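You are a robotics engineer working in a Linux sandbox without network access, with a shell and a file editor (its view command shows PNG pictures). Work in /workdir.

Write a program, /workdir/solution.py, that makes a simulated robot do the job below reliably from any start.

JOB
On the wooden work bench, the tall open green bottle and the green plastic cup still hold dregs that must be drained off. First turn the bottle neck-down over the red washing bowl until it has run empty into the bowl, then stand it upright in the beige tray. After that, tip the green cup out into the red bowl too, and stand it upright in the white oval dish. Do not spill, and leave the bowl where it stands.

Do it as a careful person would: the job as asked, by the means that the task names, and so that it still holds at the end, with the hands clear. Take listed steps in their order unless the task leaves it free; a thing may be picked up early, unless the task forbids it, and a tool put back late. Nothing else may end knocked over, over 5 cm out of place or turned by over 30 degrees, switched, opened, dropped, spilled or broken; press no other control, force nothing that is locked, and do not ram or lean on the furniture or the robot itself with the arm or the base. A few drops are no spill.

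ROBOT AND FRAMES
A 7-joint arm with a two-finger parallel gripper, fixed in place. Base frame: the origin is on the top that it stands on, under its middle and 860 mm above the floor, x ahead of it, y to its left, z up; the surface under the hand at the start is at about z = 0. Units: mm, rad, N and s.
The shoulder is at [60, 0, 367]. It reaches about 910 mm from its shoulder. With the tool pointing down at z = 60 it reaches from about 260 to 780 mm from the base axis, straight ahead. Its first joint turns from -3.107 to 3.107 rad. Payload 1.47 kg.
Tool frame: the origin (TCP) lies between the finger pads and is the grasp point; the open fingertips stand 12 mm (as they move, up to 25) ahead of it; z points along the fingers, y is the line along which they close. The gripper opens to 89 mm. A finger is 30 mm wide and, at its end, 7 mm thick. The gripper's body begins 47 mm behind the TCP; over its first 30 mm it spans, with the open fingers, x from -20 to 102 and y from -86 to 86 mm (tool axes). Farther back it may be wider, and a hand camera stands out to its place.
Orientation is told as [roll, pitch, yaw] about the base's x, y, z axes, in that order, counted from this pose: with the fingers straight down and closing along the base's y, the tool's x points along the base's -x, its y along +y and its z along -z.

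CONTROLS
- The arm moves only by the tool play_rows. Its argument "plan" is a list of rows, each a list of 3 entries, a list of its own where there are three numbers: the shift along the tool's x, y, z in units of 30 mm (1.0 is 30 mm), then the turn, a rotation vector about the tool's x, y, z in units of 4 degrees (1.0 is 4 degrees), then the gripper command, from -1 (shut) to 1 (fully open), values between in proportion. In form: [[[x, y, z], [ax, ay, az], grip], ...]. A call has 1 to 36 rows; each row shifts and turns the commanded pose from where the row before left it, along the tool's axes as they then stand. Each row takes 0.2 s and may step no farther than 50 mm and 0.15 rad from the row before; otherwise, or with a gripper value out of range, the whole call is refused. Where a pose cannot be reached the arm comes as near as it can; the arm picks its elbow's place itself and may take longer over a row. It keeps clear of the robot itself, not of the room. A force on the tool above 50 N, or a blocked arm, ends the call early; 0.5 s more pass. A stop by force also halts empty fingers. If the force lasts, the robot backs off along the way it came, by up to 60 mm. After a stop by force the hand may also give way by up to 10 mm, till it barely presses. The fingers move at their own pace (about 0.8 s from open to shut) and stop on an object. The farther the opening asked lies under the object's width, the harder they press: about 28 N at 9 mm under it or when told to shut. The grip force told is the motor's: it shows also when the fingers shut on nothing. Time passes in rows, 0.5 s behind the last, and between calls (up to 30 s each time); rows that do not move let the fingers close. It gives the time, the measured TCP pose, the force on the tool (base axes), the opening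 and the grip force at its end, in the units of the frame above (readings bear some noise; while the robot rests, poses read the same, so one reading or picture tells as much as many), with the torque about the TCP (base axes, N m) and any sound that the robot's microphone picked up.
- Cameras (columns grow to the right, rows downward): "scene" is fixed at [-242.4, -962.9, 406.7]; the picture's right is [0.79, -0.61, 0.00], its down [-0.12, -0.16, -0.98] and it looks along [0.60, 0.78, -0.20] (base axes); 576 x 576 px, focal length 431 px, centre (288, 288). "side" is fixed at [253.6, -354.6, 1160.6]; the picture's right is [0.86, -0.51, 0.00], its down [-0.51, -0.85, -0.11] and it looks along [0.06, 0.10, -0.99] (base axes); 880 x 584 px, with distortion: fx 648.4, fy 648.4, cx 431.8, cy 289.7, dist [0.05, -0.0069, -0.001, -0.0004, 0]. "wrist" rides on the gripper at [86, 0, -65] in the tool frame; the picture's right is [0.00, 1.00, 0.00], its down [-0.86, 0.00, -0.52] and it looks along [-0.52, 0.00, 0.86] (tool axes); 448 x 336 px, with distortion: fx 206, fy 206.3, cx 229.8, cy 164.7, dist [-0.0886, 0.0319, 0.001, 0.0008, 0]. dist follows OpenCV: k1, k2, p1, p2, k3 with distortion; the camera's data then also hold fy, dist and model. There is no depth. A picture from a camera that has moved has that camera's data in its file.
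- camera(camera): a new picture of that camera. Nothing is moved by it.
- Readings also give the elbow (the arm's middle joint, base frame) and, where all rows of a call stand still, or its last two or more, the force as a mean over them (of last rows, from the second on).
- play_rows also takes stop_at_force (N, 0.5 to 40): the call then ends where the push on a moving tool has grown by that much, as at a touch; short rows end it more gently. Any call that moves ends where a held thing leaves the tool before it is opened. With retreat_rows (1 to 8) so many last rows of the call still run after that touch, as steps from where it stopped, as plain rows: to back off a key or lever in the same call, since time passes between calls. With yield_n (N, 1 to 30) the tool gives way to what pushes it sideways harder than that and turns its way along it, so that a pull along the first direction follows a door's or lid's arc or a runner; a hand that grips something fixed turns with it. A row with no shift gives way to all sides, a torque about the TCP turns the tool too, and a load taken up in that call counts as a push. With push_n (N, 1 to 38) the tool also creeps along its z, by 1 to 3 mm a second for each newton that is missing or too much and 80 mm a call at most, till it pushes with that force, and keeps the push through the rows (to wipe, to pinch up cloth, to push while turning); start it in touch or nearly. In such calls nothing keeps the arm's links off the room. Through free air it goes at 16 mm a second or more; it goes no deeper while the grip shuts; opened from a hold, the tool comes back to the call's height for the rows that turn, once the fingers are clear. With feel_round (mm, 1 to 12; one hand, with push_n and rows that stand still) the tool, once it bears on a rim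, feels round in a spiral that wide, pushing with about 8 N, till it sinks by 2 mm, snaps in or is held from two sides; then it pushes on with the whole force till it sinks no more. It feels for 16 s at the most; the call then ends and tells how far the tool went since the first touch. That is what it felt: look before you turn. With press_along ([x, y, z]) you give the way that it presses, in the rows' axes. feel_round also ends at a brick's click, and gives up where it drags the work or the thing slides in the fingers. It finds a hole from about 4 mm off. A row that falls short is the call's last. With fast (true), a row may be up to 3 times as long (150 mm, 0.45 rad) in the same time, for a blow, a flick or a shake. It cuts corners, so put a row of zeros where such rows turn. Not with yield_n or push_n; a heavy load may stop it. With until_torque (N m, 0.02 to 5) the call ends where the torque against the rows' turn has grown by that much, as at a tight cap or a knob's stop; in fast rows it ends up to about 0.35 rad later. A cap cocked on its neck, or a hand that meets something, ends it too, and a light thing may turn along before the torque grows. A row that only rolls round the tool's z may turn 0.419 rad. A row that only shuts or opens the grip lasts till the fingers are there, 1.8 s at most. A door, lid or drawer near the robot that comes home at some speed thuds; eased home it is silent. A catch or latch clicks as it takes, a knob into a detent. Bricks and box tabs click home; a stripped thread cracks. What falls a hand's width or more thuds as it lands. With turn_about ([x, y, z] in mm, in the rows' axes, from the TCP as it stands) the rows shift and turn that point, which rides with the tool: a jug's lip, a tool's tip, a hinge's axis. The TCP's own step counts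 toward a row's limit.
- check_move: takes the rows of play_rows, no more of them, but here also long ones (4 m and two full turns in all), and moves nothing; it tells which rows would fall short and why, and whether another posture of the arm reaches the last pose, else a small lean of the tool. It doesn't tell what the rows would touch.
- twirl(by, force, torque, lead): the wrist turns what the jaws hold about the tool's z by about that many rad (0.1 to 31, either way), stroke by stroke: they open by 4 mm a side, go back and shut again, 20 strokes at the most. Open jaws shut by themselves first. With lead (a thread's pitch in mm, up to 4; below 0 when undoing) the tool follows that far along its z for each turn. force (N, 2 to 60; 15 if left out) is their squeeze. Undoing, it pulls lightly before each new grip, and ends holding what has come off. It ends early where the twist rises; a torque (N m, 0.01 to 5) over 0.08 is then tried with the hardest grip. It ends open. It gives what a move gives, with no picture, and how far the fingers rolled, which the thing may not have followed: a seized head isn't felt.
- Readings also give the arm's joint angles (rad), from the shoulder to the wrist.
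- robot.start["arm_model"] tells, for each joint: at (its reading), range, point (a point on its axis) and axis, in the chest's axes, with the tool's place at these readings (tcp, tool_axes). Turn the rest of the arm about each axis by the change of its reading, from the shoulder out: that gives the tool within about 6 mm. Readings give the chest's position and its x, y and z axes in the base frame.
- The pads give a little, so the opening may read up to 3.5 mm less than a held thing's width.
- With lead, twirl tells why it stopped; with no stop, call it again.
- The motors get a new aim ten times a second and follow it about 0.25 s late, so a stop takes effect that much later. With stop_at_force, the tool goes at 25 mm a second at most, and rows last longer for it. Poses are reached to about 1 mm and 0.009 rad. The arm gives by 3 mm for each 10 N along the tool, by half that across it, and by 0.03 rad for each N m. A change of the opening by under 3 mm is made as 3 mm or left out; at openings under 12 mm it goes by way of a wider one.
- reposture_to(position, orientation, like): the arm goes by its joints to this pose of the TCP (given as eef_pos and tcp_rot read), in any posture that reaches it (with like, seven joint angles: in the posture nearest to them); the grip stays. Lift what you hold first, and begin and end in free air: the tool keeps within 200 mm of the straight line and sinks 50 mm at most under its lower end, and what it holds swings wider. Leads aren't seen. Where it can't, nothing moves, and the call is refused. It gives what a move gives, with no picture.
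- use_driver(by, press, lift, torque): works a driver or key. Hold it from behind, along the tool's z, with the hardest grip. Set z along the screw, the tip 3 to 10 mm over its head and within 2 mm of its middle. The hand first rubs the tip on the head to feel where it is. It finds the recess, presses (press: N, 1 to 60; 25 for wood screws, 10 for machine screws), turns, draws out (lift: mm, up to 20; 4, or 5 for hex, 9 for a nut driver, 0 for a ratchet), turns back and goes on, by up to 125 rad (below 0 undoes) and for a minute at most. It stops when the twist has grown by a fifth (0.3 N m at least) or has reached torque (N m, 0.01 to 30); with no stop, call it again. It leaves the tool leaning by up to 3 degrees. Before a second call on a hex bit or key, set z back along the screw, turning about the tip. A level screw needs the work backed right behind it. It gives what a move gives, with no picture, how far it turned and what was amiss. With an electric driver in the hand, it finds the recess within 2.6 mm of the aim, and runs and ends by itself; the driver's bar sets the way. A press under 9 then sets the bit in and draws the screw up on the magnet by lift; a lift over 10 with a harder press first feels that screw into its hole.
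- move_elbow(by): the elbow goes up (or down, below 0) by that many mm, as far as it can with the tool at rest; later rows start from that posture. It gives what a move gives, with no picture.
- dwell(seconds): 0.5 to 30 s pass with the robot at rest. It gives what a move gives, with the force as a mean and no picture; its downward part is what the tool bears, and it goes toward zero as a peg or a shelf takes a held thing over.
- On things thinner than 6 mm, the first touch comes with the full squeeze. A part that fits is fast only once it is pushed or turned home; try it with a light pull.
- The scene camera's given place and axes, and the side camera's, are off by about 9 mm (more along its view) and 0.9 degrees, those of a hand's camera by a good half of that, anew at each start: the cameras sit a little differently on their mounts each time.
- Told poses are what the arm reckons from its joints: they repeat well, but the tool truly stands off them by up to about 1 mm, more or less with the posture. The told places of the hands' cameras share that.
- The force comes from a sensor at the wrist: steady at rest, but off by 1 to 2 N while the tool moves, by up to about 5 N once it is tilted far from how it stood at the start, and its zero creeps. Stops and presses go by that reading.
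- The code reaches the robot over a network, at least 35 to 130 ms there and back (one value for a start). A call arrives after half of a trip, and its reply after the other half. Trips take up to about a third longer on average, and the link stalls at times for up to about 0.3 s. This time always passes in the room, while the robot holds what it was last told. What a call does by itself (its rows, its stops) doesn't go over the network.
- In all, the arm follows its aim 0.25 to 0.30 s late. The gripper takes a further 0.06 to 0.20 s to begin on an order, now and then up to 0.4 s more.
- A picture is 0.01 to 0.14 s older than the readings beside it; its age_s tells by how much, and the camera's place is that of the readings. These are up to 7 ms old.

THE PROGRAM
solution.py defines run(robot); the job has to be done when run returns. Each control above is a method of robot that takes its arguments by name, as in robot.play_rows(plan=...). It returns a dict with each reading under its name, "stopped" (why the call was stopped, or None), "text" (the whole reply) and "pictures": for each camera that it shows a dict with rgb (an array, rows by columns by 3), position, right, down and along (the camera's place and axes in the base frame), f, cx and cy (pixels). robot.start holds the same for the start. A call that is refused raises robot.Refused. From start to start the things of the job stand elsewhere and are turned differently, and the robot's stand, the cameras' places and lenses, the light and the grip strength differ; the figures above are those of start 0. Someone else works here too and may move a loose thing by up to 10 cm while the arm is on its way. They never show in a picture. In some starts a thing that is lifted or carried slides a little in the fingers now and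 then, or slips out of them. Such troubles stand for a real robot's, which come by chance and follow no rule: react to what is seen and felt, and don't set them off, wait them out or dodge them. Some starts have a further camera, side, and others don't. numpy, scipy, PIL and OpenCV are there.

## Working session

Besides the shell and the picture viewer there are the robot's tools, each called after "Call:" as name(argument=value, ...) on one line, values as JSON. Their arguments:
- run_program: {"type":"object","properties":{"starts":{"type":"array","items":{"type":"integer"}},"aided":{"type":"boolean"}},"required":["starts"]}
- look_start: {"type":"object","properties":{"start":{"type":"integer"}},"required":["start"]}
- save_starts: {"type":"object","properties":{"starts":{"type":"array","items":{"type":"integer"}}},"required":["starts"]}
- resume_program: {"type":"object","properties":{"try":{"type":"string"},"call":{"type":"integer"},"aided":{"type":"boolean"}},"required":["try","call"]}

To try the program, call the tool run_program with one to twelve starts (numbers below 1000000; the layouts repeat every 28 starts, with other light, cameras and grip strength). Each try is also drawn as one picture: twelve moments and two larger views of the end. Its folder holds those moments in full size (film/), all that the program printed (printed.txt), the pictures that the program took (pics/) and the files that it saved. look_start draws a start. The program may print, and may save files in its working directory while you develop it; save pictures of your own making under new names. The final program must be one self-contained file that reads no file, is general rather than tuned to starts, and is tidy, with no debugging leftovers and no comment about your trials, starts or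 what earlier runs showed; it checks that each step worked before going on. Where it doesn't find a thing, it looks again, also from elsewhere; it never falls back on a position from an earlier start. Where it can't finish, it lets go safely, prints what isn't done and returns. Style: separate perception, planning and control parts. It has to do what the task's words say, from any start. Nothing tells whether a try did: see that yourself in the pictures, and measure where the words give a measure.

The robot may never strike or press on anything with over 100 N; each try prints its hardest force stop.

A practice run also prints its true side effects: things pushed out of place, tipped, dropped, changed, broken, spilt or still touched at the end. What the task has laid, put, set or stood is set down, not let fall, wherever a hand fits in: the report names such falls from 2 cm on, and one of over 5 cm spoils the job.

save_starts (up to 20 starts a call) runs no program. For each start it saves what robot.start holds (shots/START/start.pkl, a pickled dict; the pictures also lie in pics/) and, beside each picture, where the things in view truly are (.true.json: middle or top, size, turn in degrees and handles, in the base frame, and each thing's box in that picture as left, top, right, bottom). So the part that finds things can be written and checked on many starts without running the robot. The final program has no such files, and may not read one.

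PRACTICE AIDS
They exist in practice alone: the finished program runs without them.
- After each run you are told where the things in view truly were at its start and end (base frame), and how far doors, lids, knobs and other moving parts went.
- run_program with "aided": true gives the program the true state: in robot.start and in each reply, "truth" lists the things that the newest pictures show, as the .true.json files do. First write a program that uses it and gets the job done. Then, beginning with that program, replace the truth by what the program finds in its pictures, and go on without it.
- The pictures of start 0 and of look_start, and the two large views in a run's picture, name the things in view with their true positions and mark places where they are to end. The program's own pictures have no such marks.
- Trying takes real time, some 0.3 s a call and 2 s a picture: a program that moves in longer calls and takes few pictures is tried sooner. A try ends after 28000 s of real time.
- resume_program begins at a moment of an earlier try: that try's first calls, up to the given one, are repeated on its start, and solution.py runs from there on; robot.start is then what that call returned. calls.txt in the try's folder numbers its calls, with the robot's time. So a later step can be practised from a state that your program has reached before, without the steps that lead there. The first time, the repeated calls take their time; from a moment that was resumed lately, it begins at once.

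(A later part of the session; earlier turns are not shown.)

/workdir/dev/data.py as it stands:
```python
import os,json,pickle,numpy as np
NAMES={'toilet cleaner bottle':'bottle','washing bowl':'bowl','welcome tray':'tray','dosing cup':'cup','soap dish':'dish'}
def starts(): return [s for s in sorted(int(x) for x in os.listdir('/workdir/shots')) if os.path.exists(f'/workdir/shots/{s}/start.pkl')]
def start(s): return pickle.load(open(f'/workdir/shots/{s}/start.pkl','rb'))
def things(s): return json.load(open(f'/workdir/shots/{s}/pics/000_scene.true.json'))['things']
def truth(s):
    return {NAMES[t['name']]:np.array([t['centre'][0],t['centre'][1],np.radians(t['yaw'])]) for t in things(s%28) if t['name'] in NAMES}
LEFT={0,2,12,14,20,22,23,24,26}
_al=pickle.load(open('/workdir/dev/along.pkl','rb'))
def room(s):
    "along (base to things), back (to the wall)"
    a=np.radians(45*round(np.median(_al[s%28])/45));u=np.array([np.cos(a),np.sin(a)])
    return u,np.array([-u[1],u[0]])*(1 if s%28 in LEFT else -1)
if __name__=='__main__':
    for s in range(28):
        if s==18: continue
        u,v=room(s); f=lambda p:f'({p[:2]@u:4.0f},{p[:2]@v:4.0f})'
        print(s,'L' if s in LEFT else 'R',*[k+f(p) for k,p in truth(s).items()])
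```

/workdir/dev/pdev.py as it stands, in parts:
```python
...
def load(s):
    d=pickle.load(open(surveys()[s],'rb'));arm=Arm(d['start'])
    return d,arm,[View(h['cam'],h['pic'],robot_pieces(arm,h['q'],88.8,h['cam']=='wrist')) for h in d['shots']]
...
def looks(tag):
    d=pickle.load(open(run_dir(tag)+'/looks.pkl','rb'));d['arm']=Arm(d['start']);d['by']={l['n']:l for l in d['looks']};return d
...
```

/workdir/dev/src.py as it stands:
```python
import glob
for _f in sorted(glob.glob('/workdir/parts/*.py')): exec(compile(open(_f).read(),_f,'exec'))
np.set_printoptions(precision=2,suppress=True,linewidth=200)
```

```bash
cd /workdir; cat parts/6_plan.py; cat dev/harness.py
```

```text
# ======================================================================================
# Planning: the job's movements
# ======================================================================================

@dataclass(frozen=True)
class Grasps:
    """A family of grasps. The hand comes from the side, with the fingers pitched down."""
    width: float
    height: float    # at which the fingers cross the thing's axis
    short: float     # how far the grasp point stays short of that axis
    run_up: float
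    bearings: tuple  # against the thing's length
    pitches: tuple
    rolls: tuple = (0.0,)  # 0: the camera is on top
    skew_cost: float = 0.0


def around(count):
    return tuple(np.arange(count) * 2 * np.pi / count)


BODY_GRASPS = {
    "bottle": Grasps(68.0, 146.0, 6.0, 90.0, tuple(np.add.outer(around(2), np.arange(-2, 3) * 0.12).flat),
                     (0.0, 0.17, 0.33), around(2), 30.0),
    "cup": Grasps(68.0, 46.0, 9.0, 80.0, around(24), (0.45, 0.62, 0.8, 0.98)),
}
NECK_GRASPS = Grasps(30.0, 250.0, 4.0, 65.0, around(18), (0.35, 0.7, 1.05, 1.4))
EMPTYING_TILTS = {"bottle": (2.85, 2.6), "cup": (2.15, 1.95)}
FLOWING_TILT = {"bottle": 1.45, "cup": 0.9}
HOVER = 55.0       # a thing is checked at this height above its place
NEAR = 45.0        # within this distance a thing is over its place
FREE_AIR = 290.0   # the hand comes down to a grasp from this height


def line(first, last, count):
    """Poses along straight lines (many at once), without their beginnings."""
    part = np.linspace(0.0, 1.0, count + 1)[1:, None]
    spin = Rotation.from_matrix(np.swapaxes(first[:, :3, :3], -1, -2) @ last[:, :3, :3]).as_rotvec()
    turns = Rotation.from_rotvec((part * spin[:, None]).reshape(-1, 3)).as_matrix()
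    return transform(first[:, None, :3, :3] @ turns.reshape(len(first), count, 3, 3),
                     first[:, None, :3, 3] + part * (last - first)[:, None, :3, 3])


def arc(first, last, count):
    """Like a line, but curving round the arm's column."""
    def about_column(angles):
        return standing(*SHOULDER[:2], angles) @ standing(*-SHOULDER[:2], 0.0)

    swing = wrap(bearing(last[:, :3, 3] - SHOULDER) - bearing(first[:, :3, 3] - SHOULDER))
    return (about_column(np.outer(swing, np.linspace(0.0, 1.0, count + 1)[1:]))
            @ line(first, about_column(-swing) @ last, count))


def raised(poses, heights):
    return shifted(poses, np.asarray(heights)[..., None] * UP)


def backed_off(tools, distance):
    return tools @ transform(position=-distance * UP)


class Ways:
    """Many ways of doing the job, as arrays with one entry for each way."""

    def __init__(self, **arrays):
        self.__dict__.update(arrays)

    def __len__(self):
        return len(self.cost)

    def pick(self, index):
        return Ways(**{key: array[index] for key, array in vars(self).items()})

    def branch(self, most=None, random=None, **choices):
        """Each way with each combination of further choices, or a sample that favours cheap ways."""
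        index, *values = combinations(np.arange(len(self)), *choices.values())
        kept = slice(None)
        if most:
            kept = np.argsort(self.cost[index] - 1.5 * random.gumbel(size=len(index)))[:most]
        return Ways(**{**vars(self.pick(index[kept])),
                       **{key: value[kept] for key, value in zip(choices, values)}})

    def cheapest(self, count, *kinds):
        """The cheapest ways, taking turns between ways that differ in `kinds`."""
        order = np.argsort(self.cost)
        if kinds and len(self):
            kind = np.unique(np.c_[kinds].round(1), axis=0, return_inverse=True)[1].ravel()[order]
            by_kind = np.argsort(kind, kind="stable")
            rank = np.empty(len(order))
            rank[by_kind] = np.arange(len(order)) - np.searchsorted(kind[by_kind], kind[by_kind])
            order = order[np.argsort(self.cost[order] + 1.5 * rank)]
        return self.pick(order[:count])

    def best(self):
        return self.pick(np.argmin(self.cost)) if len(self) else None

    @property
    def facing(self):
        """The fingers' bearing in the held thing's frame."""
        return bearing(self.grip[..., 2, :3])


class Planner:
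    """Searches for ways to take, empty and set down a thing that the arm can follow."""

    def __init__(self, space, random):
        self.space, self.arm, self.scene, self.random = space, space.arm, space.scene, random

    def _trace(self, ways, stage, path, touched=None, carried=None, least=LEAST_ROOM):
        """Those ways whose tool can follow their path, at its end. The path is kept as `stage`."""
        arm, joints, alive = self.arm, ways.joints, np.arange(len(ways))
        trail = np.zeros(path.shape[:2] + (7,))
        effort, slack = np.zeros(len(ways)), np.full(len(ways), np.inf)
        before, allowed = arm.tool(joints), np.minimum(arm.slack(joints) - 0.03, 0.0)
        for k in range(path.shape[1]):
            goals = path[alive, k]
            moved = joints + arm.step(joints, goals)
            moved += arm.step(moved, goals)
            distance, angle = gap(before, goals)
            change = np.abs(moved - joints).max(-1)
            gearing = change / (distance / 150.0 + angle + 0.01)
            effort[alive] += 0.25 * change * np.maximum(gearing, 1.0) ** 1.5
            slack[alive] = np.minimum(slack[alive], arm.slack(moved))
            trail[alive, k] = moved
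            good = (slack[alive] > allowed[alive]) & (gearing < 6.5) & arm.reaches(moved, goals)
            alive, joints, before = alive[good], moved[good], goals[good]
        room = np.full(len(ways), np.inf)
        for k in reversed(range(path.shape[1])):
            room[alive] = np.minimum(room[alive], self.space.room(
                trail[alive, k], touched, carried, ways.grip[alive] if carried else None))
            alive = alive[room[alive] > least]
        cost = ways.cost + effort + tightness(room) + 40.0 * np.maximum(0.3 - slack, 0.0) ** 2
        return Ways(**{**vars(ways), "joints": trail[:, -1], "cost": cost, stage: path}).pick(alive)

    @staticmethod
    def _with_grasps(ways, grasps):
        ways = ways.branch(skew=grasps.bearings, pitch=grasps.pitches, roll=grasps.rolls)
        hand = backed_off(transform(turn(2, ways.skew) @ turn(1, ways.pitch) @ FINGERS_SIDEWAYS
                                    @ turn(2, ways.roll), grasps.height * UP), grasps.short)
        ways.grip, ways.grasp = inverse(hand), ways.place @ hand
        ways.ready = backed_off(ways.grasp, grasps.run_up)
        ways.cost = ways.cost + grasps.skew_cost * wrap(ways.skew, np.pi) ** 2 + 0.5 * ways.roll
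        return ways

    def approach(self, name, grasps, places, tries):
        """Ways to a grasp of the thing standing at these places, from any posture above it."""
        ways = self._with_grasps(Ways(place=places, origin=np.arange(len(places)),
                                      cost=np.zeros(len(places))), grasps)
        wrists = backed_off(ways.grasp, 170.0)[:, :3, 3]
        ways = ways.pick(np.linalg.norm(wrists - SHOULDER, axis=1) < 790.0).branch(attempt=np.arange(tries))
        ways.joints, reached = self.arm.solve(self.arm.guesses(ways.ready, self.random), ways.ready)
        ways = ways.pick(reached & (self.arm.slack(ways.joints) > 0.05))
        ways.own_cost = ways.cost
        over = raised(ways.ready, np.maximum(FREE_AIR - ways.ready[:, 2, 3], 40.0))
        ways = self._trace(ways, "descend", line(ways.ready, over, 6))
        ways.posture, ways.cost = ways.joints, ways.own_cost
        return self._close_in(ways, name, grasps)

    def approach_from(self, name, grasps, joints):
        """Ways to a grasp that go on from the present posture."""
        ways = Ways(place=self.scene.things[name][None], cost=np.zeros(1), joints=joints[None])
        ways = self._with_grasps(ways, grasps)
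        distance, angle = gap(self.arm.tool(joints), ways.ready)
        ways.cost, ways.posture = ways.cost + 3.0 * angle, ways.joints
        return self._close_in(ways.pick((distance < 400.0) & (angle < 0.8)), name, grasps)

    def _close_in(self, ways, name, grasps):
        ways = self._trace(ways, "descend", line(self.arm.tool(ways.joints), ways.ready, 7))
        ways = self._trace(ways, "reach", line(ways.ready, ways.grasp, 3), touched=name, least=4.0)
        return self._trace(ways, "lift", line(ways.grasp, raised(ways.grasp, HOVER), 2),
                           touched=name, least=3.0)

    @staticmethod
    def holding(joints, grip):
        return Ways(joints=joints[None], grip=grip[None], cost=np.zeros(1))

    def _carry(self, ways, stage, name, goals, levels):
        """Up, over and down to where the thing has these poses, its foot at one of these levels."""
        ways.goal = goals
        ways = ways.branch(level=levels)
        first, last = self.arm.tool(ways.joints), ways.goal @ inverse(ways.grip)
        here = first @ ways.grip
        foot = here[:, 2, 3]
        far = np.linalg.norm((ways.goal - here)[:, :2, 3], axis=1) > NEAR
        level = np.maximum(ways.level * far, np.minimum(foot, ways.goal[:, 2, 3]))
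        ways.cost = ways.cost + 0.004 * level
        up = raised(first, np.maximum(level - foot, 0.0))
        down = raised(last, np.maximum(level - ways.goal[:, 2, 3], 0.0))
        path = np.concatenate([line(first, up, 3), arc(up, down, 12), line(down, last, 3)], 1)
        return self._trace(ways, stage, path, carried=name)

    def to_bowl(self, ways, name):
        """Ways on to where the thing hangs upright over the bowl."""
        ways = ways.branch(azimuth=around(24))
        x, y, z = self.scene.things["bowl"][:3, 3]
        goals = standing(x, y, ways.azimuth - ways.facing, z + SHAPES["bowl"].height + HOVER)
        return self._carry(ways, "carry", name, goals, (130.0, 280.0))

    def pour(self, ways, name, most):
        """Ways on through the tipping and back: the lip over the bowl, as low as the hand allows."""
        shape, bowl = SHAPES[name], self.scene.things["bowl"][:3, 3]
        ways = ways.branch(most, self.random, tilt=EMPTYING_TILTS[name], extra=(0.0, 30.0, 60.0),
                           side=np.radians([-110, -90, -70, -50, -30, 30, 50, 70, 90, 110]))
        tilts = np.outer(ways.tilt, np.linspace(0.0, 1.0, 17))
        lip_way = (ways.azimuth + ways.side)[:, None]
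        poses = transform(turn(2, lip_way) @ turn(1, tilts) @ turn(2, -(ways.facing + ways.side))[:, None])
        lips = shape.rings[-1][1] * heading(ways.facing + ways.side) + shape.height * UP
        aims = bowl - 12.0 * heading(lip_way)
        poses = shifted(poses, aims - apply(poses, lips[:, None, None])[:, :, 0])
        tools = poses @ inverse(ways.grip)[:, None]
        hand = self.arm.links == HAND
        balls, radii = apply(tools, self.arm.centres[hand]), self.arm.radii[hand]
        own, own_radii = carried_balls(name, poses)
        lowest = np.minimum((balls[..., 2] - radii).min(-1), (own[..., 2] - own_radii).min(-1))
        rise = bowl[2] + SHAPES["bowl"].height + 25.0 + ways.extra[:, None] - lowest
        flowing = tilts > FLOWING_TILT[name]
        under = np.linalg.norm((balls - aims[:, :, None])[..., :2], axis=-1) < radii + 8.0
        wet = (under & (balls[..., 2] < bowl[2]) & flowing[..., None]).any((1, 2))
        ways.tipping, ways.fall = raised(tools, rise), (rise * flowing).max(1)
        ways.cost = ways.cost + 0.04 * (ways.fall - 110.0) + 5.0 * (EMPTYING_TILTS[name][0] - ways.tilt)
        ways = ways.pick(~wet)
        ways = self._trace(ways, "line_up", line(self.arm.tool(ways.joints), ways.tipping[:, 0], 2),
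                           carried=name)
        ways.upright = ways.joints
        ways = self._trace(ways, "tipping", ways.tipping, carried=name)
        ways.joints = ways.upright
        return ways

    def to_place(self, ways, name, spots, levels=(110.0, 280.0), effort=1):
        """Ways on to stand the thing at one of these spots (x, y, z, cost), and back from it."""
        ways = ways.branch(spot=np.arange(len(spots)), leaving=around(24 * effort))
        x, y, z, cost = spots[ways.spot].T
        ways.cost = ways.cost + cost
        ways.end = standing(x, y, bearing(spots[ways.spot, :3] - SHOULDER) + ways.leaving - ways.facing, z)
        return self.let_go(self._carry(ways, "transfer", name, raised(ways.end, HOVER), levels), name)

    def let_go(self, ways, name):
        """Ways on, down to the pose `end` and back from the thing standing there."""
        with self.space.supposing(name, None):
            ways = self._trace(ways, "lower", line(self.arm.tool(ways.joints), ways.end @ inverse(ways.grip), 2),
                               least=3.0)
            last = ways.end @ inverse(ways.grip)
            away = backed_off(last, 75.0)
            path = np.concatenate([line(last, away, 3), line(away, raised(away, 110.0), 3)], 1)
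            return self._trace(ways, "retreat", path, least=3.0)

    def spots(self, name):
        """Where in its destination the thing may stand."""
        base = DESTINATIONS[name]
        offsets = np.array([0.0, -35.0, 35.0] if base == "tray" else [0.0])
        spots = apply(self.scene.things[base], np.outer(offsets, [1, 0, 0]) + SHAPES[base].floor * UP)
        return np.c_[spots, np.abs(offsets) / 30.0]

    def finishing(self, ways, name, full, effort=1):
        """Ways on from holding the thing to the end, by way of the bowl if it is full."""
        def kinds(ways):
            return ways.facing, ways.grip[:, 0, 2], ways.joints[:, 6].round() // 2

        if full:
            ways = self.to_bowl(ways.cheapest(50 * effort, *kinds(ways)), name)
            ways = self.pour(ways, name, 4000 * effort)
        return self.to_place(ways.cheapest(20, *kinds(ways)), name, self.spots(name), effort=effort)

    def free_spots(self, name, count=8):
        """Clear places on the bench near the thing, at which it may stand for a moment."""
        scene, here = self.scene, self.scene.things[name][:3, 3]
        points = scene.place(*combinations(np.arange(230.0, 800.0, 45.0),
                                           max(scene.clutter.front + 75.0, -70.0) + np.arange(0, 200, 35)))
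        with self.space.supposing(name, None):
            room = self.space.distance(points + 40.0 * UP, bench=False) - 45.0
        reach = np.linalg.norm(points - SHOULDER * [1, 1, 0], axis=1)
        cost = (np.linalg.norm(points - here, axis=1) / 150.0 + 3.0 * np.maximum(1 - room / 80.0, 0) ** 2
                + ((reach - 450.0) / 220.0) ** 2)
        order = [index for index in np.argsort(cost) if room[index] > 20.0][:count]
        return np.r_[np.c_[points, cost][order], [[*here[:2], 0.0, 0.0]]]

    def setting_aside(self, ways, name, effort=1):
        """Ways on from holding the thing to stand it on the bench."""
        return self.to_place(ways.cheapest(25, ways.facing), name, self.free_spots(name),
                             (HOVER, 130.0, 280.0), effort)

    def turning(self, ways, name, full, effort=1):
        """Ways on from holding the thing, to stand it where a new grasp leads to the end."""
        ways, grasps = self.setting_aside(ways, name, effort), BODY_GRASPS[name]
        if SHAPES[name].round:
            ways = ways.cheapest(6, ways.spot)
        else:
            ways = ways.cheapest(70, ways.spot, np.round(wrap(bearing(ways.end[:, :3, 0]), np.pi) / 0.3))
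            grasps = replace(grasps, bearings=around(2))
        places = standing(*ways.end[:, :2, 3].T, bearing(ways.end[:, :3, 0]))
        with self.space.supposing(name, None):
            after = self.approach(name, grasps, places, 4)
            after.cost = after.cost + 0.5 * ways.cost[after.origin]
            after = self.finishing(after, name, full)
        ways = ways.pick(after.origin)
        ways.cost = after.cost + 0.5 * ways.cost
        return ways


"""Development wrapper: logs the job against the true state and saves its looks."""
import sys;sys.path.insert(0,'/workdir/dev')
import src,data,pickle,time,traceback,numpy as np
from src import *
def fmt(p):
    if isinstance(p,Ways):
        o=f'c{p.cost:.1f}'
        for k in ('skew','pitch','roll','side','tilt'):
            if hasattr(p,k): o+=f' {k[:2]}{np.degrees(getattr(p,k)):.0f}'
        for k in ('fall','spot','level'):
            if hasattr(p,k): o+=f' {k[:2]}{getattr(p,k):.0f}'
        return o
    if isinstance(p,dict): return ' '.join(f'{k[:3]}={fmt(v)}' for k,v in p.items())
    if isinstance(p,(float,np.floating)): return f'{p:.1f}'
    if isinstance(p,(list,tuple)): return ','.join(map(fmt,p))
    return str(p)[:110]
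class Spy:
    def __init__(s,robot): s._r=robot;s.start=robot.start;s.Refused=robot.Refused;s.truth={};s.n=0;s.t=0;s.looks=[];s.calls=[];s.see(robot.start)
    def see(s,r):
        s.t=r.get('time_s',s.t)
        for t in r.get('truth') or []:
            if t['name'] in data.NAMES: s.truth[data.NAMES[t['name']]]=dict(t,n=s.n)
    def __getattr__(s,k):
        def f(**a):
            s.n+=1;r=getattr(s._r,k)(**a);s.see(r)
            s.calls.append((s.n,k,{x:y for x,y in r.items() if x not in('pictures','truth')}))
            if k=='camera':
                j=s.job;s.looks.append(dict(n=s.n,cam=a['camera'],pic=r['pictures'][a['camera']],q=j.driver.joints,tool=j.driver.pose,opening=j.driver.opening,truth=r.get('truth'),held=j.held and (j.held.name,j.held.pose),poses=dict(j.observer.belief.poses),cov=j.observer.belief.covariance,wood=dict(j.observer.wood)))
            return r
        return f
def run(robot):
    spy=Spy(robot);log=open('log.txt','w');t0=time.process_time()
    def note(*p):
        print(f'[{spy.n} {spy.t:.0f}s]',*map(fmt,p),file=log,flush=True)
        if p[0] in('check','survey'):
            j=spy.job;o='      '
            for n,P in j.scene.things.items():
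                m=j.observer.matches.get(n,(0,0));o+=f' {n[:3]}({m[0]:.2f},{m[1]:.0f})'
                T=spy.truth.get(n)
                if T and T['n']>spy.n-4:
                    c=apply(P,np.array([[0,0,T['size'][2]/2]]))[0]-T['centre'];o+=f'{c[0]:.0f},{c[1]:.0f},{c[2]:.0f}'
                    if not SHAPES[n].round: o+=f",y{np.degrees(wrap(bearing(P[:3,0])-np.radians(T['yaw']),np.pi)):.0f}"
                    if n in DESTINATIONS: o+=f",t{np.degrees(lean(P)):.0f}/{T['tilt']}"
            if j.held:
                h=inverse(j.held.pose);o+=f' hand@{h[:3,3].round(0)} p{np.degrees(np.arcsin(-h[2,2])):.1f}'
            print(o,file=log,flush=True)
    src.note=note
    class J(Job):
        def __init__(s,r): spy.job=s;super().__init__(r)
    keep=src.Job;src.Job=J
    try: src.run(spy)
    except Exception: traceback.print_exc(file=log);print('CRASH',traceback.format_exc()[-200:])
    finally: src.Job=keep
    note('end cpu',time.process_time()-t0)
    j=spy.job;c=j.scene.clutter
    pickle.dump(dict(start=robot.start,looks=spy.looks,calls=spy.calls,along=j.scene.along,back=j.scene.back,heights=c and c.solid.sum(-1)*7,front=c and c.front),open('looks.pkl','wb'))
```

```bash
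cd /workdir; export OMP_NUM_THREADS=1 OPENBLAS_NUM_THREADS=1; python3 - <<'E'
import sys;sys.path.insert(0,'dev')
import pickle
d=pickle.load(open('runs/012_start12/looks.pkl','rb'))
for n,k,r in d['calls']:
    if 23<=n<=30 and k!='camera': print(n,k,r['text'][:900].replace('\n',' | '));print()
E
cat dev/pdev.py; cat runs/012_start12/printed.txt
```

```text
24 play_rows time_s: 45.1 | eef_pos: [573.8, -608.9, 250.6] | tcp_rot: [0.005, 0.875, 2.606] | force: [-0.1, -0.2, 0.3] | wrist_torque: [0.0, -0.07, -0.01] | opening: 88.8 | finger_force: 0.1 | joint angles: [-1.37, 0.976, 0.635, 1.408, -0.347, 0.099, -0.318] | elbow: [144.0, -255.0, 497.1] | joints allow a turn about the tool's z of: [4.363, -3.142] | chest position: [-0.3, 0.1, 367.1] | chest axes: [[1.0, 0.0, 0.0], [0.0, 1.0, 0.0], [0.0, 0.0, 1.0]]

25 play_rows time_s: 47.0 | eef_pos: [573.8, -608.8, 250.6] | tcp_rot: [0.009, 0.874, 2.608] | force: [-0.1, -0.3, 0.4] | mean force: [-0.11, -0.27, 0.42] | wrist_torque: [-0.02, -0.03, -0.01] | opening: 32.1 | finger_force: 28.2 | joint angles: [-1.368, 0.974, 0.634, 1.408, -0.347, 0.098, -0.318] | elbow: [144.0, -254.1, 497.0] | joints allow a turn about the tool's z of: [4.363, -3.142] | chest position: [-0.3, 0.1, 367.1] | chest axes: [[1.0, 0.0, 0.0], [0.0, 1.0, 0.0], [0.0, 0.0, 1.0]]

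27 play_rows time_s: 48.9 | eef_pos: [573.8, -609.0, 303.9] | tcp_rot: [0.007, 0.874, 2.608] | force: [-0.2, -0.4, 0.5] | wrist_torque: [0.03, -0.05, 0.0] | opening: 15.7 | finger_force: 0.0 | joint angles: [-1.389, 0.89, 0.67, 1.4, -0.321, 0.188, -0.311] | elbow: [138.0, -244.1, 519.0] | joints allow a turn about the tool's z of: [4.189, -3.142] | chest position: [-0.3, 0.1, 367.1] | chest axes: [[1.0, 0.0, 0.0], [0.0, 1.0, 0.0], [0.0, 0.0, 1.0]] | stopped in row 8: the held thing left the tool; the commanded pose is now the measured one

28 dwell time_s: 50.5 | eef_pos: [573.7, -609.1, 303.7] | tcp_rot: [0.005, 0.874, 2.606] | force: [0.0, -0.5, 0.3] | mean force: [0.04, -0.39, 0.42] | wrist_torque: [0.04, -0.06, 0.0] | opening: 15.7 | finger_force: 0.0 | joint angles: [-1.391, 0.892, 0.672, 1.4, -0.319, 0.19, -0.312] | elbow: [138.0, -244.1, 519.0] | chest position: [-0.3, 0.1, 367.1] | chest axes: [[1.0, 0.0, 0.0], [0.0, 1.0, 0.0], [0.0, 0.0, 1.0]]

from src import *
import data,pickle,time,glob,sys
sys.path.insert(0,'/workdir');from mont import mont
def surveys():
    return {int(f.split('start')[1].split('/')[0]):f for f in sorted(glob.glob('/workdir/runs/*/survey.pkl'))}
def load(s):
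    d=pickle.load(open(surveys()[s],'rb'));arm=Arm(d['start'])
    return d,arm,[View(h['cam'],h['pic'],robot_pieces(arm,h['q'],88.8,h['cam']=='wrist')) for h in d['shots']]
def true_poses(s): return {n:standing(*p) for n,p in data.truth(s).items()}
def true_scene(s):
    u,v=data.room(s);return Scene(np.r_[u,0],np.r_[v,0],True,true_poses(s))
def wood_of(view,scene):
    a,b=np.meshgrid(np.arange(150,950,10.),np.arange(-50,200,10.))
    t,vis=view.look_up(view.tones,scene.place(a,b),view.depth_map(view.body));t=t[vis]
    t=t[(t[:,0]>0.05)&(t[:,0]<0.42)&(t[:,1]<-0.12)&(t[:,1]>-0.75)]
    return np.median(t,0) if len(t)>60 else WOOD
def draw(view,belief,k=2,reach=4,names=None):
    belief.aim([view]);im=cv2.resize(view.rgb.astype(np.uint8)[...,::-1],None,fx=k,fy=k,interpolation=cv2.INTER_CUBIC)
    m=cv2.resize((view.depth_map(view.body)<1e4).astype(np.uint8),None,fx=k,fy=k,interpolation=cv2.INTER_NEAREST)
    cv2.drawContours(im,cv2.findContours(m,cv2.RETR_LIST,cv2.CHAIN_APPROX_NONE)[0],-1,(255,128,0))
    P=lambda p:tuple(((p+.5)*k-.5).round().astype(int).tolist())
    for n in names or SHAPES:
        if n not in belief.poses: continue
        e=find_edges(view,n,belief.poses[n],belief.cover(view,n),reach)
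        for p,q,st in zip(view.project(apply(belief.poses[n],e.points))[0],e.pixels,e.strength):
            cv2.circle(im,P(p),1,(255,0,255) if st<.5 else (255,255,0),-1)
            if st>=.5: cv2.line(im,P(p),P(q),(0,0,255))
    return im
def run_dir(tag): return sorted(glob.glob(f'/workdir/runs/*{tag}'))[-1]
def looks(tag):
    d=pickle.load(open(run_dir(tag)+'/looks.pkl','rb'));d['arm']=Arm(d['start']);d['by']={l['n']:l for l in d['looks']};return d
def view_of(d,l):
    o=Observer(d['arm']);o.scene.along,o.scene.back,o.scene.wall_known=d['along'],d['back'],True;o.wood=dict(l['wood']);o._adopt(Belief(dict(l['poses']),l['cov']))
    if l['held']: o._adopt(Belief({**l['poses'],l['held'][0]:l['tool']@l['held'][1]},l['cov']))
    return o,o.view(l['cam'],l['pic'],l['q'],l['opening'])
def show(tag,ns,cols=3,w=600,overlay=True,out='a'):
    d=looks(tag);ims=[]
    for n in ns:
        o,v=view_of(d,d['by'][n]);im=draw(v,o.belief) if overlay else v.rgb.astype(np.uint8)[...,::-1].copy()
        cv2.putText(im,str(n),(5,30),0,1,(0,0,255),2);ims.append(im)
    cv2.imwrite(f'/workdir/v/{out}.png',mont(ims,cols,w))
```

Call:
run_program(starts=[19,21,22,23,24,26,27,20], aided=true)

```text
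start 19: the program ran to its end; ended at 171 s after 109 calls; force stops 0; side effects: none; picture: runs/013_start19/film.png
truly, at the start (base frame, mm): toilet cleaner bottle middle [255.0, 356.0, 132.0], turned 97.0 degrees; washing bowl middle [401.0, 144.0, 40.0], turned -51.0 degrees; welcome tray middle [620.0, 285.0, 18.0], turned 44.0 degrees; dosing cup middle [375.0, 406.0, 35.0], turned 76.0 degrees; soap dish middle [573.0, 617.0, 26.0], turned -10.0 degrees; white toothbrush head middle [310.0, 2.0, 185.0], turned -135.0 degrees; electric toothbrush on button middle [301.0, 10.0, 115.0], slid to -0.0 (shut 0.0, open 3.0); electric toothbrush middle [311.0, 0.0, 86.0], turned -135.0 degrees; guest shampoo cap middle [212.0, -42.0, 74.0], turned -125.0 degrees; guest shower gel bottle middle [623.0, -101.0, 509.0], turned -139.0 degrees; guest shower gel bottle middle [595.0, -130.0, 509.0], turned -138.0 degrees; guest shower gel bottle middle [653.0, -72.0, 509.0], turned -132.0 degrees; battery tester test button middle [520.0, 3.0, 19.0], slid to -0.0 (shut 0.0, open 3.0); guest shampoo bottle middle [212.0, -42.0, 39.0], turned -125.0 degrees; guest shower gel cap middle [623.0, -101.0, 544.0], turned -139.0 degrees; guest shower gel cap middle [595.0, -130.0, 544.0], turned -138.0 degrees
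truly, at the end (base frame, mm): toilet cleaner bottle middle [620.0, 286.0, 136.0], turned 153.0 degrees; washing bowl middle [401.0, 144.0, 40.0], turned -51.0 degrees; welcome tray middle [620.0, 285.0, 18.0], turned 44.0 degrees; dosing cup middle [572.0, 617.0, 69.0], turned 134.0 degrees; soap dish middle [573.0, 617.0, 26.0], turned -11.0 degrees; tap aerator middle [749.0, 495.0, 6.0], turned -135.0 degrees; reading glasses middle [848.0, 566.0, 7.0], turned -127.0 degrees; descaler tablet middle [810.0, 414.0, 6.0], turned -85.0 degrees; descaler tablet middle [831.0, 456.0, 6.0], turned -135.0 degrees; bench batteries drawer middle [713.0, 638.0, -140.0], slid to 0.0 (shut 0.0, open 370.0)
truly, parts that move: electric toothbrush on button slides from 0 (shut) to 3 (open) mm: -0 at the start, -0 to -0 on the way, -0 at the end; battery tester test button slides from 0 (shut) to 3 (open) mm: -0 at the start, -0 to -0 on the way, -0 at the end; battery charger charge button slides from 0 (shut) to 3 (open) mm: -0 at the start, -0 to -0 on the way, -0 at the end; ultraviolet steriliser start button slides from 0 (shut) to 3 (open) mm: -0 at the start, -0 to -0 on the way, -0 at the end; ultraviolet steriliser lid turns from 0 (shut) to 105 (open) degrees: -0 at the start, -0 to -0 on the way, -0 at the end; ultrasonic cleaner start button slides from 0 (shut) to 3 (open) mm: -0 at the start, -0 to -0 on the way, -0 at the end; bench batteries drawer slides from 0 (shut) to 370 (open) mm: 0 at the start, 0 to 0 on the way, 0 at the end; bench candles drawer slides from 0 (shut) to 370 (open) mm: 0 at the start, 0 to 0 on the way, 0 at the end

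start 21: the program ran to its end; ended at 179 s after 118 calls; force stops 0; side effects: none; picture: runs/013_start21/film.png
truly, at the start (base frame, mm): toilet cleaner bottle middle [213.0, 327.0, 132.0], turned -4.0 degrees; washing bowl middle [383.0, 158.0, 40.0], turned -40.0 degrees; welcome tray middle [615.0, 361.0, 18.0], turned -135.0 degrees; dosing cup middle [398.0, 467.0, 35.0], turned -61.0 degrees; soap dish middle [583.0, 530.0, 26.0], turned -145.0 degrees
truly, at the end (base frame, mm): toilet cleaner bottle middle [615.0, 364.0, 136.0], turned -17.0 degrees; washing bowl middle [383.0, 158.0, 40.0], turned -40.0 degrees; welcome tray middle [615.0, 361.0, 18.0], turned -135.0 degrees; dosing cup middle [581.0, 530.0, 69.0], turned -64.0 degrees; soap dish middle [582.0, 531.0, 26.0], turned -145.0 degrees; tap aerator middle [749.0, 495.0, 6.0], turned -135.0 degrees; descaler tablet middle [810.0, 414.0, 6.0], turned -85.0 degrees; descaler tablet middle [831.0, 456.0, 6.0], turned -135.0 degrees; reading glasses middle [848.0, 566.0, 7.0], turned -127.0 degrees; ultraviolet steriliser start button middle [738.0, 209.0, 46.0], slid to -0.0 (shut 0.0, open 3.0); bench batteries drawer middle [713.0, 638.0, -140.0], slid to -0.0 (shut 0.0, open 370.0)
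truly, parts that move: electric toothbrush on button slides from 0 (shut) to 3 (open) mm: -0 at the start, -0 to -0 on the way, -0 at the end; battery tester test button slides from 0 (shut) to 3 (open) mm: -0 at the start, -0 to -0 on the way, -0 at the end; battery charger charge button slides from 0 (shut) to 3 (open) mm: -0 at the start, -0 to -0 on the way, -0 at the end; ultraviolet steriliser start button slides from 0 (shut) to 3 (open) mm: -0 at the start, -0 to -0 on the way, -0 at the end; ultraviolet steriliser lid turns from 0 (shut) to 105 (open) degrees: -0 at the start, -0 to -0 on the way, -0 at the end; bench batteries drawer slides from 0 (shut) to 370 (open) mm: -0 at the start, -0 to -0 on the way, -0 at the end

start 22: the program ran to its end; ended at 177 s after 121 calls; force stops 0; side effects: none; picture: runs/013_start22/film.png
truly, at the start (base frame, mm): toilet cleaner bottle middle [835.0, -79.0, 132.0], turned -38.0 degrees; washing bowl middle [711.0, 167.0, 40.0], turned -170.0 degrees; welcome tray middle [438.0, 168.0, 18.0], turned 178.0 degrees; dosing cup middle [485.0, 12.0, 35.0], turned 67.0 degrees; soap dish middle [342.0, 11.0, 26.0], turned -6.0 degrees
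truly, at the end (base frame, mm): toilet cleaner bottle middle [439.0, 169.0, 136.0], turned 77.0 degrees; washing bowl middle [711.0, 167.0, 40.0], turned -170.0 degrees; welcome tray middle [438.0, 168.0, 18.0], turned 178.0 degrees; dosing cup middle [342.0, 11.0, 68.0], turned 95.0 degrees; soap dish middle [342.0, 11.0, 26.0], turned -5.0 degrees; tap aerator middle [220.0, 180.0, 6.0], turned 0.0 degrees; descaler tablet middle [235.0, 280.0, 6.0], turned 50.0 degrees; descaler tablet middle [190.0, 265.0, 6.0], turned 0.0 degrees; ultraviolet steriliser start button middle [430.0, 374.0, 46.0], slid to -0.0 (shut 0.0, open 3.0); reading glasses middle [100.0, 200.0, 7.0], turned 8.0 degrees
truly, parts that move: electric toothbrush on button slides from 0 (shut) to 3 (open) mm: -0 at the start, -0 to -0 on the way, -0 at the end; battery tester test button slides from 0 (shut) to 3 (open) mm: -0 at the start, -0 to -0 on the way, -0 at the end; battery charger charge button slides from 0 (shut) to 3 (open) mm: -0 at the start, -0 to -0 on the way, -0 at the end; ultraviolet steriliser start button slides from 0 (shut) to 3 (open) mm: -0 at the start, -0 to -0 on the way, -0 at the end; ultraviolet steriliser lid turns from 0 (shut) to 105 (open) degrees: -0 at the start, -0 to -0 on the way, -0 at the end; ultrasonic cleaner start button slides from 0 (shut) to 3 (open) mm: -0 at the start, -0 to -0 on the way, -0 at the end; bench batteries drawer slides from 0 (shut) to 370 (open) mm: 0 at the start, 0 to 0 on the way, 0 at the end; bench candles drawer slides from 0 (shut) to 370 (open) mm: 0 at the start, 0 to 0 on the way, 0 at the end

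start 23: the program ran to its end; ended at 180 s after 117 calls; force stops 0; side effects: none; picture: runs/013_start23/film.png
truly, at the start (base frame, mm): toilet cleaner bottle middle [849.0, -40.0, 132.0], turned 19.0 degrees; washing bowl middle [680.0, 160.0, 40.0], turned 0.0 degrees; welcome tray middle [391.0, 138.0, 18.0], turned -25.0 degrees; dosing cup middle [647.0, -92.0, 35.0], turned -3.0 degrees; soap dish middle [282.0, -61.0, 26.0], turned -159.0 degrees; guest shampoo bottle middle [535.0, 513.0, 509.0], turned 7.0 degrees; guest shampoo cap middle [535.0, 513.0, 544.0], turned 7.0 degrees
truly, at the end (base frame, mm): toilet cleaner bottle middle [390.0, 135.0, 136.0], turned 63.0 degrees; washing bowl middle [680.0, 160.0, 40.0], turned 0.0 degrees; welcome tray middle [391.0, 138.0, 18.0], turned -25.0 degrees; dosing cup middle [284.0, -61.0, 68.0], turned 77.0 degrees; soap dish middle [282.0, -61.0, 26.0], turned -159.0 degrees; tap aerator middle [220.0, 180.0, 6.0], turned 0.0 degrees; descaler tablet middle [235.0, 280.0, 6.0], turned 50.0 degrees; reading glasses middle [100.0, 200.0, 7.0], turned 8.0 degrees; descaler tablet middle [190.0, 265.0, 6.0], turned 0.0 degrees
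truly, parts that move: electric toothbrush on button slides from 0 (shut) to 3 (open) mm: -0 at the start, -0 to -0 on the way, -0 at the end; battery tester test button slides from 0 (shut) to 3 (open) mm: -0 at the start, -0 to -0 on the way, -0 at the end; battery charger charge button slides from 0 (shut) to 3 (open) mm: -0 at the start, -0 to -0 on the way, -0 at the end; ultraviolet steriliser start button slides from 0 (shut) to 3 (open) mm: -0 at the start, -0 to -0 on the way, -0 at the end; ultraviolet steriliser lid turns from 0 (shut) to 105 (open) degrees: -0 at the start, -0 to -0 on the way, -0 at the end; bench batteries drawer slides from 0 (shut) to 370 (open) mm: 0 at the start, 0 to 0 on the way, 0 at the end; bench candles drawer slides from 0 (shut) to 370 (open) mm: 0 at the start, 0 to 0 on the way, 0 at the end

start 24: the program ran to its end; ended at 218 s after 142 calls; force stops 0; side effects: none; picture: runs/013_start24/film.png
truly, at the start (base frame, mm): toilet cleaner bottle middle [436.0, -500.0, 132.0], turned 123.0 degrees; washing bowl middle [614.0, -342.0, 40.0], turned 59.0 degrees; welcome tray middle [467.0, -150.0, 18.0], turned -129.0 degrees; dosing cup middle [298.0, -424.0, 35.0], turned -57.0 degrees; soap dish middle [243.0, -283.0, 26.0], turned 22.0 degrees; guest shampoo bottle middle [741.0, -15.0, 509.0], turned -38.0 degrees; guest shampoo bottle middle [771.0, -43.0, 509.0], turned -40.0 degrees; ultraviolet steriliser start button middle [569.0, -40.0, 46.0], slid to -0.0 (shut 0.0, open 3.0); guest shampoo cap middle [741.0, -15.0, 544.0], turned -38.0 degrees; guest shampoo bottle middle [799.0, -70.0, 509.0], turned -46.0 degrees; guest shampoo cap middle [771.0, -43.0, 544.0], turned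 -40.0 degrees; guest shampoo cap middle [799.0, -70.0, 544.0], turned -46.0 degrees; guest shampoo bottle middle [771.0, 13.0, 509.0], turned -38.0 degrees; thread tape reel middle [613.0, 166.0, 356.0], turned -45.0 degrees; guest shampoo bottle middle [800.0, -12.0, 509.0], turned -49.0 degrees; guest shower gel bottle middle [849.0, -125.0, 509.0], turned -42.0 degrees
truly, at the end (base frame, mm): toilet cleaner bottle middle [465.0, -152.0, 136.0], turned -102.0 degrees; washing bowl middle [614.0, -342.0, 40.0], turned 59.0 degrees; welcome tray middle [467.0, -150.0, 18.0], turned -129.0 degrees; dosing cup middle [243.0, -283.0, 69.0], turned 73.0 degrees; soap dish middle [243.0, -283.0, 26.0], turned 22.0 degrees; tap aerator middle [283.0, -28.0, 6.0], turned -45.0 degrees; descaler tablet middle [364.0, 32.0, 6.0], turned 5.0 degrees; descaler tablet middle [322.0, 53.0, 6.0], turned -45.0 degrees; ultraviolet steriliser start button middle [569.0, -40.0, 46.0], slid to -0.0 (shut 0.0, open 3.0); reading glasses middle [212.0, 71.0, 7.0], turned -37.0 degrees
truly, parts that move: ultraviolet steriliser start button slides from 0 (shut) to 3 (open) mm: -0 at the start, -0 to -0 on the way, -0 at the end; electric toothbrush on button slides from 0 (shut) to 3 (open) mm: -0 at the start, -0 to -0 on the way, -0 at the end; battery tester test button slides from 0 (shut) to 3 (open) mm: -0 at the start, -0 to -0 on the way, -0 at the end; battery charger charge button slides from 0 (shut) to 3 (open) mm: -0 at the start, -0 to -0 on the way, -0 at the end; ultraviolet steriliser lid turns from 0 (shut) to 105 (open) degrees: -0 at the start, -0 to -0 on the way, -0 at the end; ultrasonic cleaner start button slides from 0 (shut) to 3 (open) mm: -0 at the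 start, -0 to -0 on the way, -0 at the end; bench batteries drawer slides from 0 (shut) to 370 (open) mm: 0 at the start, 0 to 0 on the way, 0 at the end; bench candles drawer slides from 0 (shut) to 370 (open) mm: 0 at the start, 0 to 0 on the way, 0 at the end

start 26: the program ran to its end; ended at 250 s after 151 calls; force stops 0; side effects: none; picture: runs/013_start26/film.png
truly, at the start (base frame, mm): toilet cleaner bottle middle [520.0, -638.0, 132.0], turned -118.0 degrees; washing bowl middle [617.0, -406.0, 40.0], turned 139.0 degrees; welcome tray middle [385.0, -186.0, 18.0], turned 131.0 degrees; dosing cup middle [284.0, -345.0, 35.0], turned -46.0 degrees; soap dish middle [184.0, -247.0, 26.0], turned -103.0 degrees; thread tape reel middle [613.0, 166.0, 356.0], turned -45.0 degrees; hose washer middle [612.0, 163.0, 426.0], turned -49.0 degrees; suction cup middle [612.0, 162.0, 506.0], turned -36.0 degrees; tape drawer middle [658.0, 174.0, 365.0], slid to 0.0 (shut 0.0, open 110.0); guest shampoo bottle middle [741.0, -15.0, 509.0], turned -38.0 degrees; washer seals drawer middle [658.0, 174.0, 440.0], slid to 0.0 (shut 0.0, open 110.0); brass nipple middle [533.0, 247.0, 363.0], turned -43.0 degrees; ultraviolet steriliser start button middle [569.0, -39.0, 46.0], slid to -0.0 (shut 0.0, open 3.0); guest shampoo cap middle [741.0, -15.0, 544.0], turned -38.0 degrees; guest shampoo bottle middle [771.0, -43.0, 509.0], turned -40.0 degrees; nipples drawer middle [576.0, 255.0, 365.0], slid to 0.0 (shut 0.0, open 110.0)
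truly, at the end (base frame, mm): toilet cleaner bottle middle [381.0, -186.0, 136.0], turned -131.0 degrees; washing bowl middle [617.0, -406.0, 40.0], turned 139.0 degrees; welcome tray middle [385.0, -186.0, 18.0], turned 131.0 degrees; dosing cup middle [184.0, -247.0, 69.0], turned -35.0 degrees; soap dish middle [184.0, -247.0, 26.0], turned -103.0 degrees; tap aerator middle [283.0, -28.0, 6.0], turned -45.0 degrees; descaler tablet middle [364.0, 32.0, 6.0], turned 5.0 degrees; descaler tablet middle [322.0, 53.0, 6.0], turned -45.0 degrees; reading glasses middle [212.0, 71.0, 7.0], turned -37.0 degrees
truly, parts that move: tape drawer slides from 0 (shut) to 110 (open) mm: 0 at the start, 0 to 0 on the way, 0 at the end; washer seals drawer slides from 0 (shut) to 110 (open) mm: 0 at the start, 0 to 0 on the way, 0 at the end; ultraviolet steriliser start button slides from 0 (shut) to 3 (open) mm: -0 at the start, -0 to -0 on the way, -0 at the end; nipples drawer slides from 0 (shut) to 110 (open) mm: 0 at the start, 0 to 0 on the way, 0 at the end; electric toothbrush on button slides from 0 (shut) to 3 (open) mm: -0 at the start, -0 to -0 on the way, -0 at the end; battery tester test button slides from 0 (shut) to 3 (open) mm: -0 at the start, -0 to -0 on the way, -0 at the end; battery charger charge button slides from 0 (shut) to 3 (open) mm: -0 at the start, -0 to -0 on the way, -0 at the end; ultraviolet steriliser lid turns from 0 (shut) to 105 (open) degrees: -0 at the start, -0 to -0 on the way, -0 at the end

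start 27: the program ran to its end; ended at 178 s after 113 calls; force stops 0; side effects: none; picture: runs/013_start27/film.png
truly, at the start (base frame, mm): toilet cleaner bottle middle [242.0, 348.0, 132.0], turned -76.0 degrees; washing bowl middle [458.0, 197.0, 40.0], turned 46.0 degrees; welcome tray middle [608.0, 378.0, 18.0], turned 119.0 degrees; dosing cup middle [392.0, 483.0, 35.0], turned 143.0 degrees; soap dish middle [616.0, 604.0, 26.0], turned 128.0 degrees; white toothbrush head middle [310.0, 2.0, 185.0], turned -135.0 degrees; electric toothbrush on button middle [301.0, 10.0, 115.0], slid to -0.0 (shut 0.0, open 3.0); electric toothbrush middle [311.0, 0.0, 86.0], turned -135.0 degrees; guest shower gel bottle middle [653.0, -72.0, 509.0], turned -132.0 degrees; guest shampoo cap middle [212.0, -42.0, 74.0], turned -125.0 degrees; guest shampoo bottle middle [707.0, -21.0, 509.0], turned -136.0 degrees; battery tester test button middle [520.0, 3.0, 19.0], slid to -0.0 (shut 0.0, open 3.0); guest shower gel cap middle [653.0, -72.0, 544.0], turned -132.0 degrees; guest conditioner bottle middle [543.0, -184.0, 509.0], turned -129.0 degrees; guest shampoo bottle middle [735.0, 7.0, 509.0], turned -130.0 degrees; guest shampoo cap middle [707.0, -21.0, 544.0], turned -136.0 degrees
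truly, at the end (base frame, mm): toilet cleaner bottle middle [611.0, 375.0, 136.0], turned -47.0 degrees; washing bowl middle [458.0, 197.0, 40.0], turned 46.0 degrees; welcome tray middle [608.0, 378.0, 18.0], turned 119.0 degrees; dosing cup middle [616.0, 603.0, 69.0], turned 166.0 degrees; soap dish middle [616.0, 604.0, 26.0], turned 128.0 degrees; tap aerator middle [749.0, 495.0, 6.0], turned -135.0 degrees; reading glasses middle [848.0, 566.0, 7.0], turned -127.0 degrees; descaler tablet middle [831.0, 456.0, 6.0], turned -135.0 degrees; descaler tablet middle [810.0, 414.0, 6.0], turned -85.0 degrees; bench batteries drawer middle [713.0, 638.0, -140.0], slid to 0.0 (shut 0.0, open 370.0)
truly, parts that move: electric toothbrush on button slides from 0 (shut) to 3 (open) mm: -0 at the start, -0 to -0 on the way, -0 at the end; battery tester test button slides from 0 (shut) to 3 (open) mm: -0 at the start, -0 to -0 on the way, -0 at the end; battery charger charge button slides from 0 (shut) to 3 (open) mm: -0 at the start, -0 to -0 on the way, -0 at the end; ultraviolet steriliser start button slides from 0 (shut) to 3 (open) mm: -0 at the start, -0 to -0 on the way, -0 at the end; ultraviolet steriliser lid turns from 0 (shut) to 105 (open) degrees: -0 at the start, -0 to -0 on the way, -0 at the end; ultrasonic cleaner start button slides from 0 (shut) to 3 (open) mm: -0 at the start, -0 to -0 on the way, -0 at the end; bench batteries drawer slides from 0 (shut) to 370 (open) mm: 0 at the start, 0 to 0 on the way, 0 at the end; bench candles drawer slides from 0 (shut) to 370 (open) mm: 0 at the start, 0 to 0 on the way, 0 at the end

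start 20: the program ran to its end; ended at 247 s after 147 calls; force stops 0; side effects: none; picture: runs/013_start20/film.png
truly, at the start (base frame, mm): toilet cleaner bottle middle [548.0, -660.0, 132.0], turned 54.0 degrees; washing bowl middle [622.0, -398.0, 40.0], turned 132.0 degrees; welcome tray middle [429.0, -140.0, 18.0], turned -154.0 degrees; dosing cup middle [347.0, -400.0, 35.0], turned -1.0 degrees; soap dish middle [224.0, -277.0, 26.0], turned -95.0 degrees; hose washer middle [612.0, 163.0, 426.0], turned -49.0 degrees; thread tape reel middle [613.0, 166.0, 356.0], turned -45.0 degrees; brass nipple middle [533.0, 247.0, 363.0], turned -43.0 degrees; hose washer middle [642.0, 191.0, 426.0], turned -39.0 degrees; shower aerators drawer middle [576.0, 255.0, 440.0], slid to 0.0 (shut 0.0, open 110.0); washer seals drawer middle [658.0, 174.0, 440.0], slid to 0.0 (shut 0.0, open 110.0); nipples drawer middle [576.0, 255.0, 365.0], slid to 0.0 (shut 0.0, open 110.0); tape drawer middle [658.0, 174.0, 365.0], slid to 0.0 (shut 0.0, open 110.0); brass nipple middle [558.0, 274.0, 363.0], turned -39.0 degrees; end caps drawer middle [576.0, 255.0, 515.0], slid to 0.0 (shut 0.0, open 110.0); mat suckers drawer middle [658.0, 174.0, 515.0], slid to 0.0 (shut 0.0, open 110.0)
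truly, at the end (base frame, mm): toilet cleaner bottle middle [430.0, -139.0, 136.0], turned -148.0 degrees; washing bowl middle [622.0, -398.0, 40.0], turned 132.0 degrees; welcome tray middle [429.0, -140.0, 18.0], turned -154.0 degrees; dosing cup middle [224.0, -278.0, 68.0], turned -4.0 degrees; soap dish middle [224.0, -277.0, 26.0], turned -95.0 degrees; tap aerator middle [283.0, -28.0, 6.0], turned -45.0 degrees; descaler tablet middle [364.0, 32.0, 6.0], turned 5.0 degrees; descaler tablet middle [322.0, 53.0, 6.0], turned -45.0 degrees; reading glasses middle [212.0, 71.0, 7.0], turned -37.0 degrees; ultraviolet steriliser start button middle [569.0, -39.0, 46.0], slid to -0.0 (shut 0.0, open 3.0)
truly, parts that move: shower aerators drawer slides from 0 (shut) to 110 (open) mm: 0 at the start, 0 to 0 on the way, 0 at the end; washer seals drawer slides from 0 (shut) to 110 (open) mm: 0 at the start, 0 to 0 on the way, 0 at the end; nipples drawer slides from 0 (shut) to 110 (open) mm: 0 at the start, 0 to 0 on the way, 0 at the end; tape drawer slides from 0 (shut) to 110 (open) mm: 0 at the start, 0 to 0 on the way, 0 at the end; end caps drawer slides from 0 (shut) to 110 (open) mm: 0 at the start, 0 to 0 on the way, 0 at the end; mat suckers drawer slides from 0 (shut) to 110 (open) mm: 0 at the start, 0 to 0 on the way, 0 at the end; electric toothbrush on button slides from 0 (shut) to 3 (open) mm: -0 at the start, -0 to -0 on the way, -0 at the end; battery tester test button slides from 0 (shut) to 3 (open) mm: -0 at the start, -0 to -0 on the way, -0 at the end
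```

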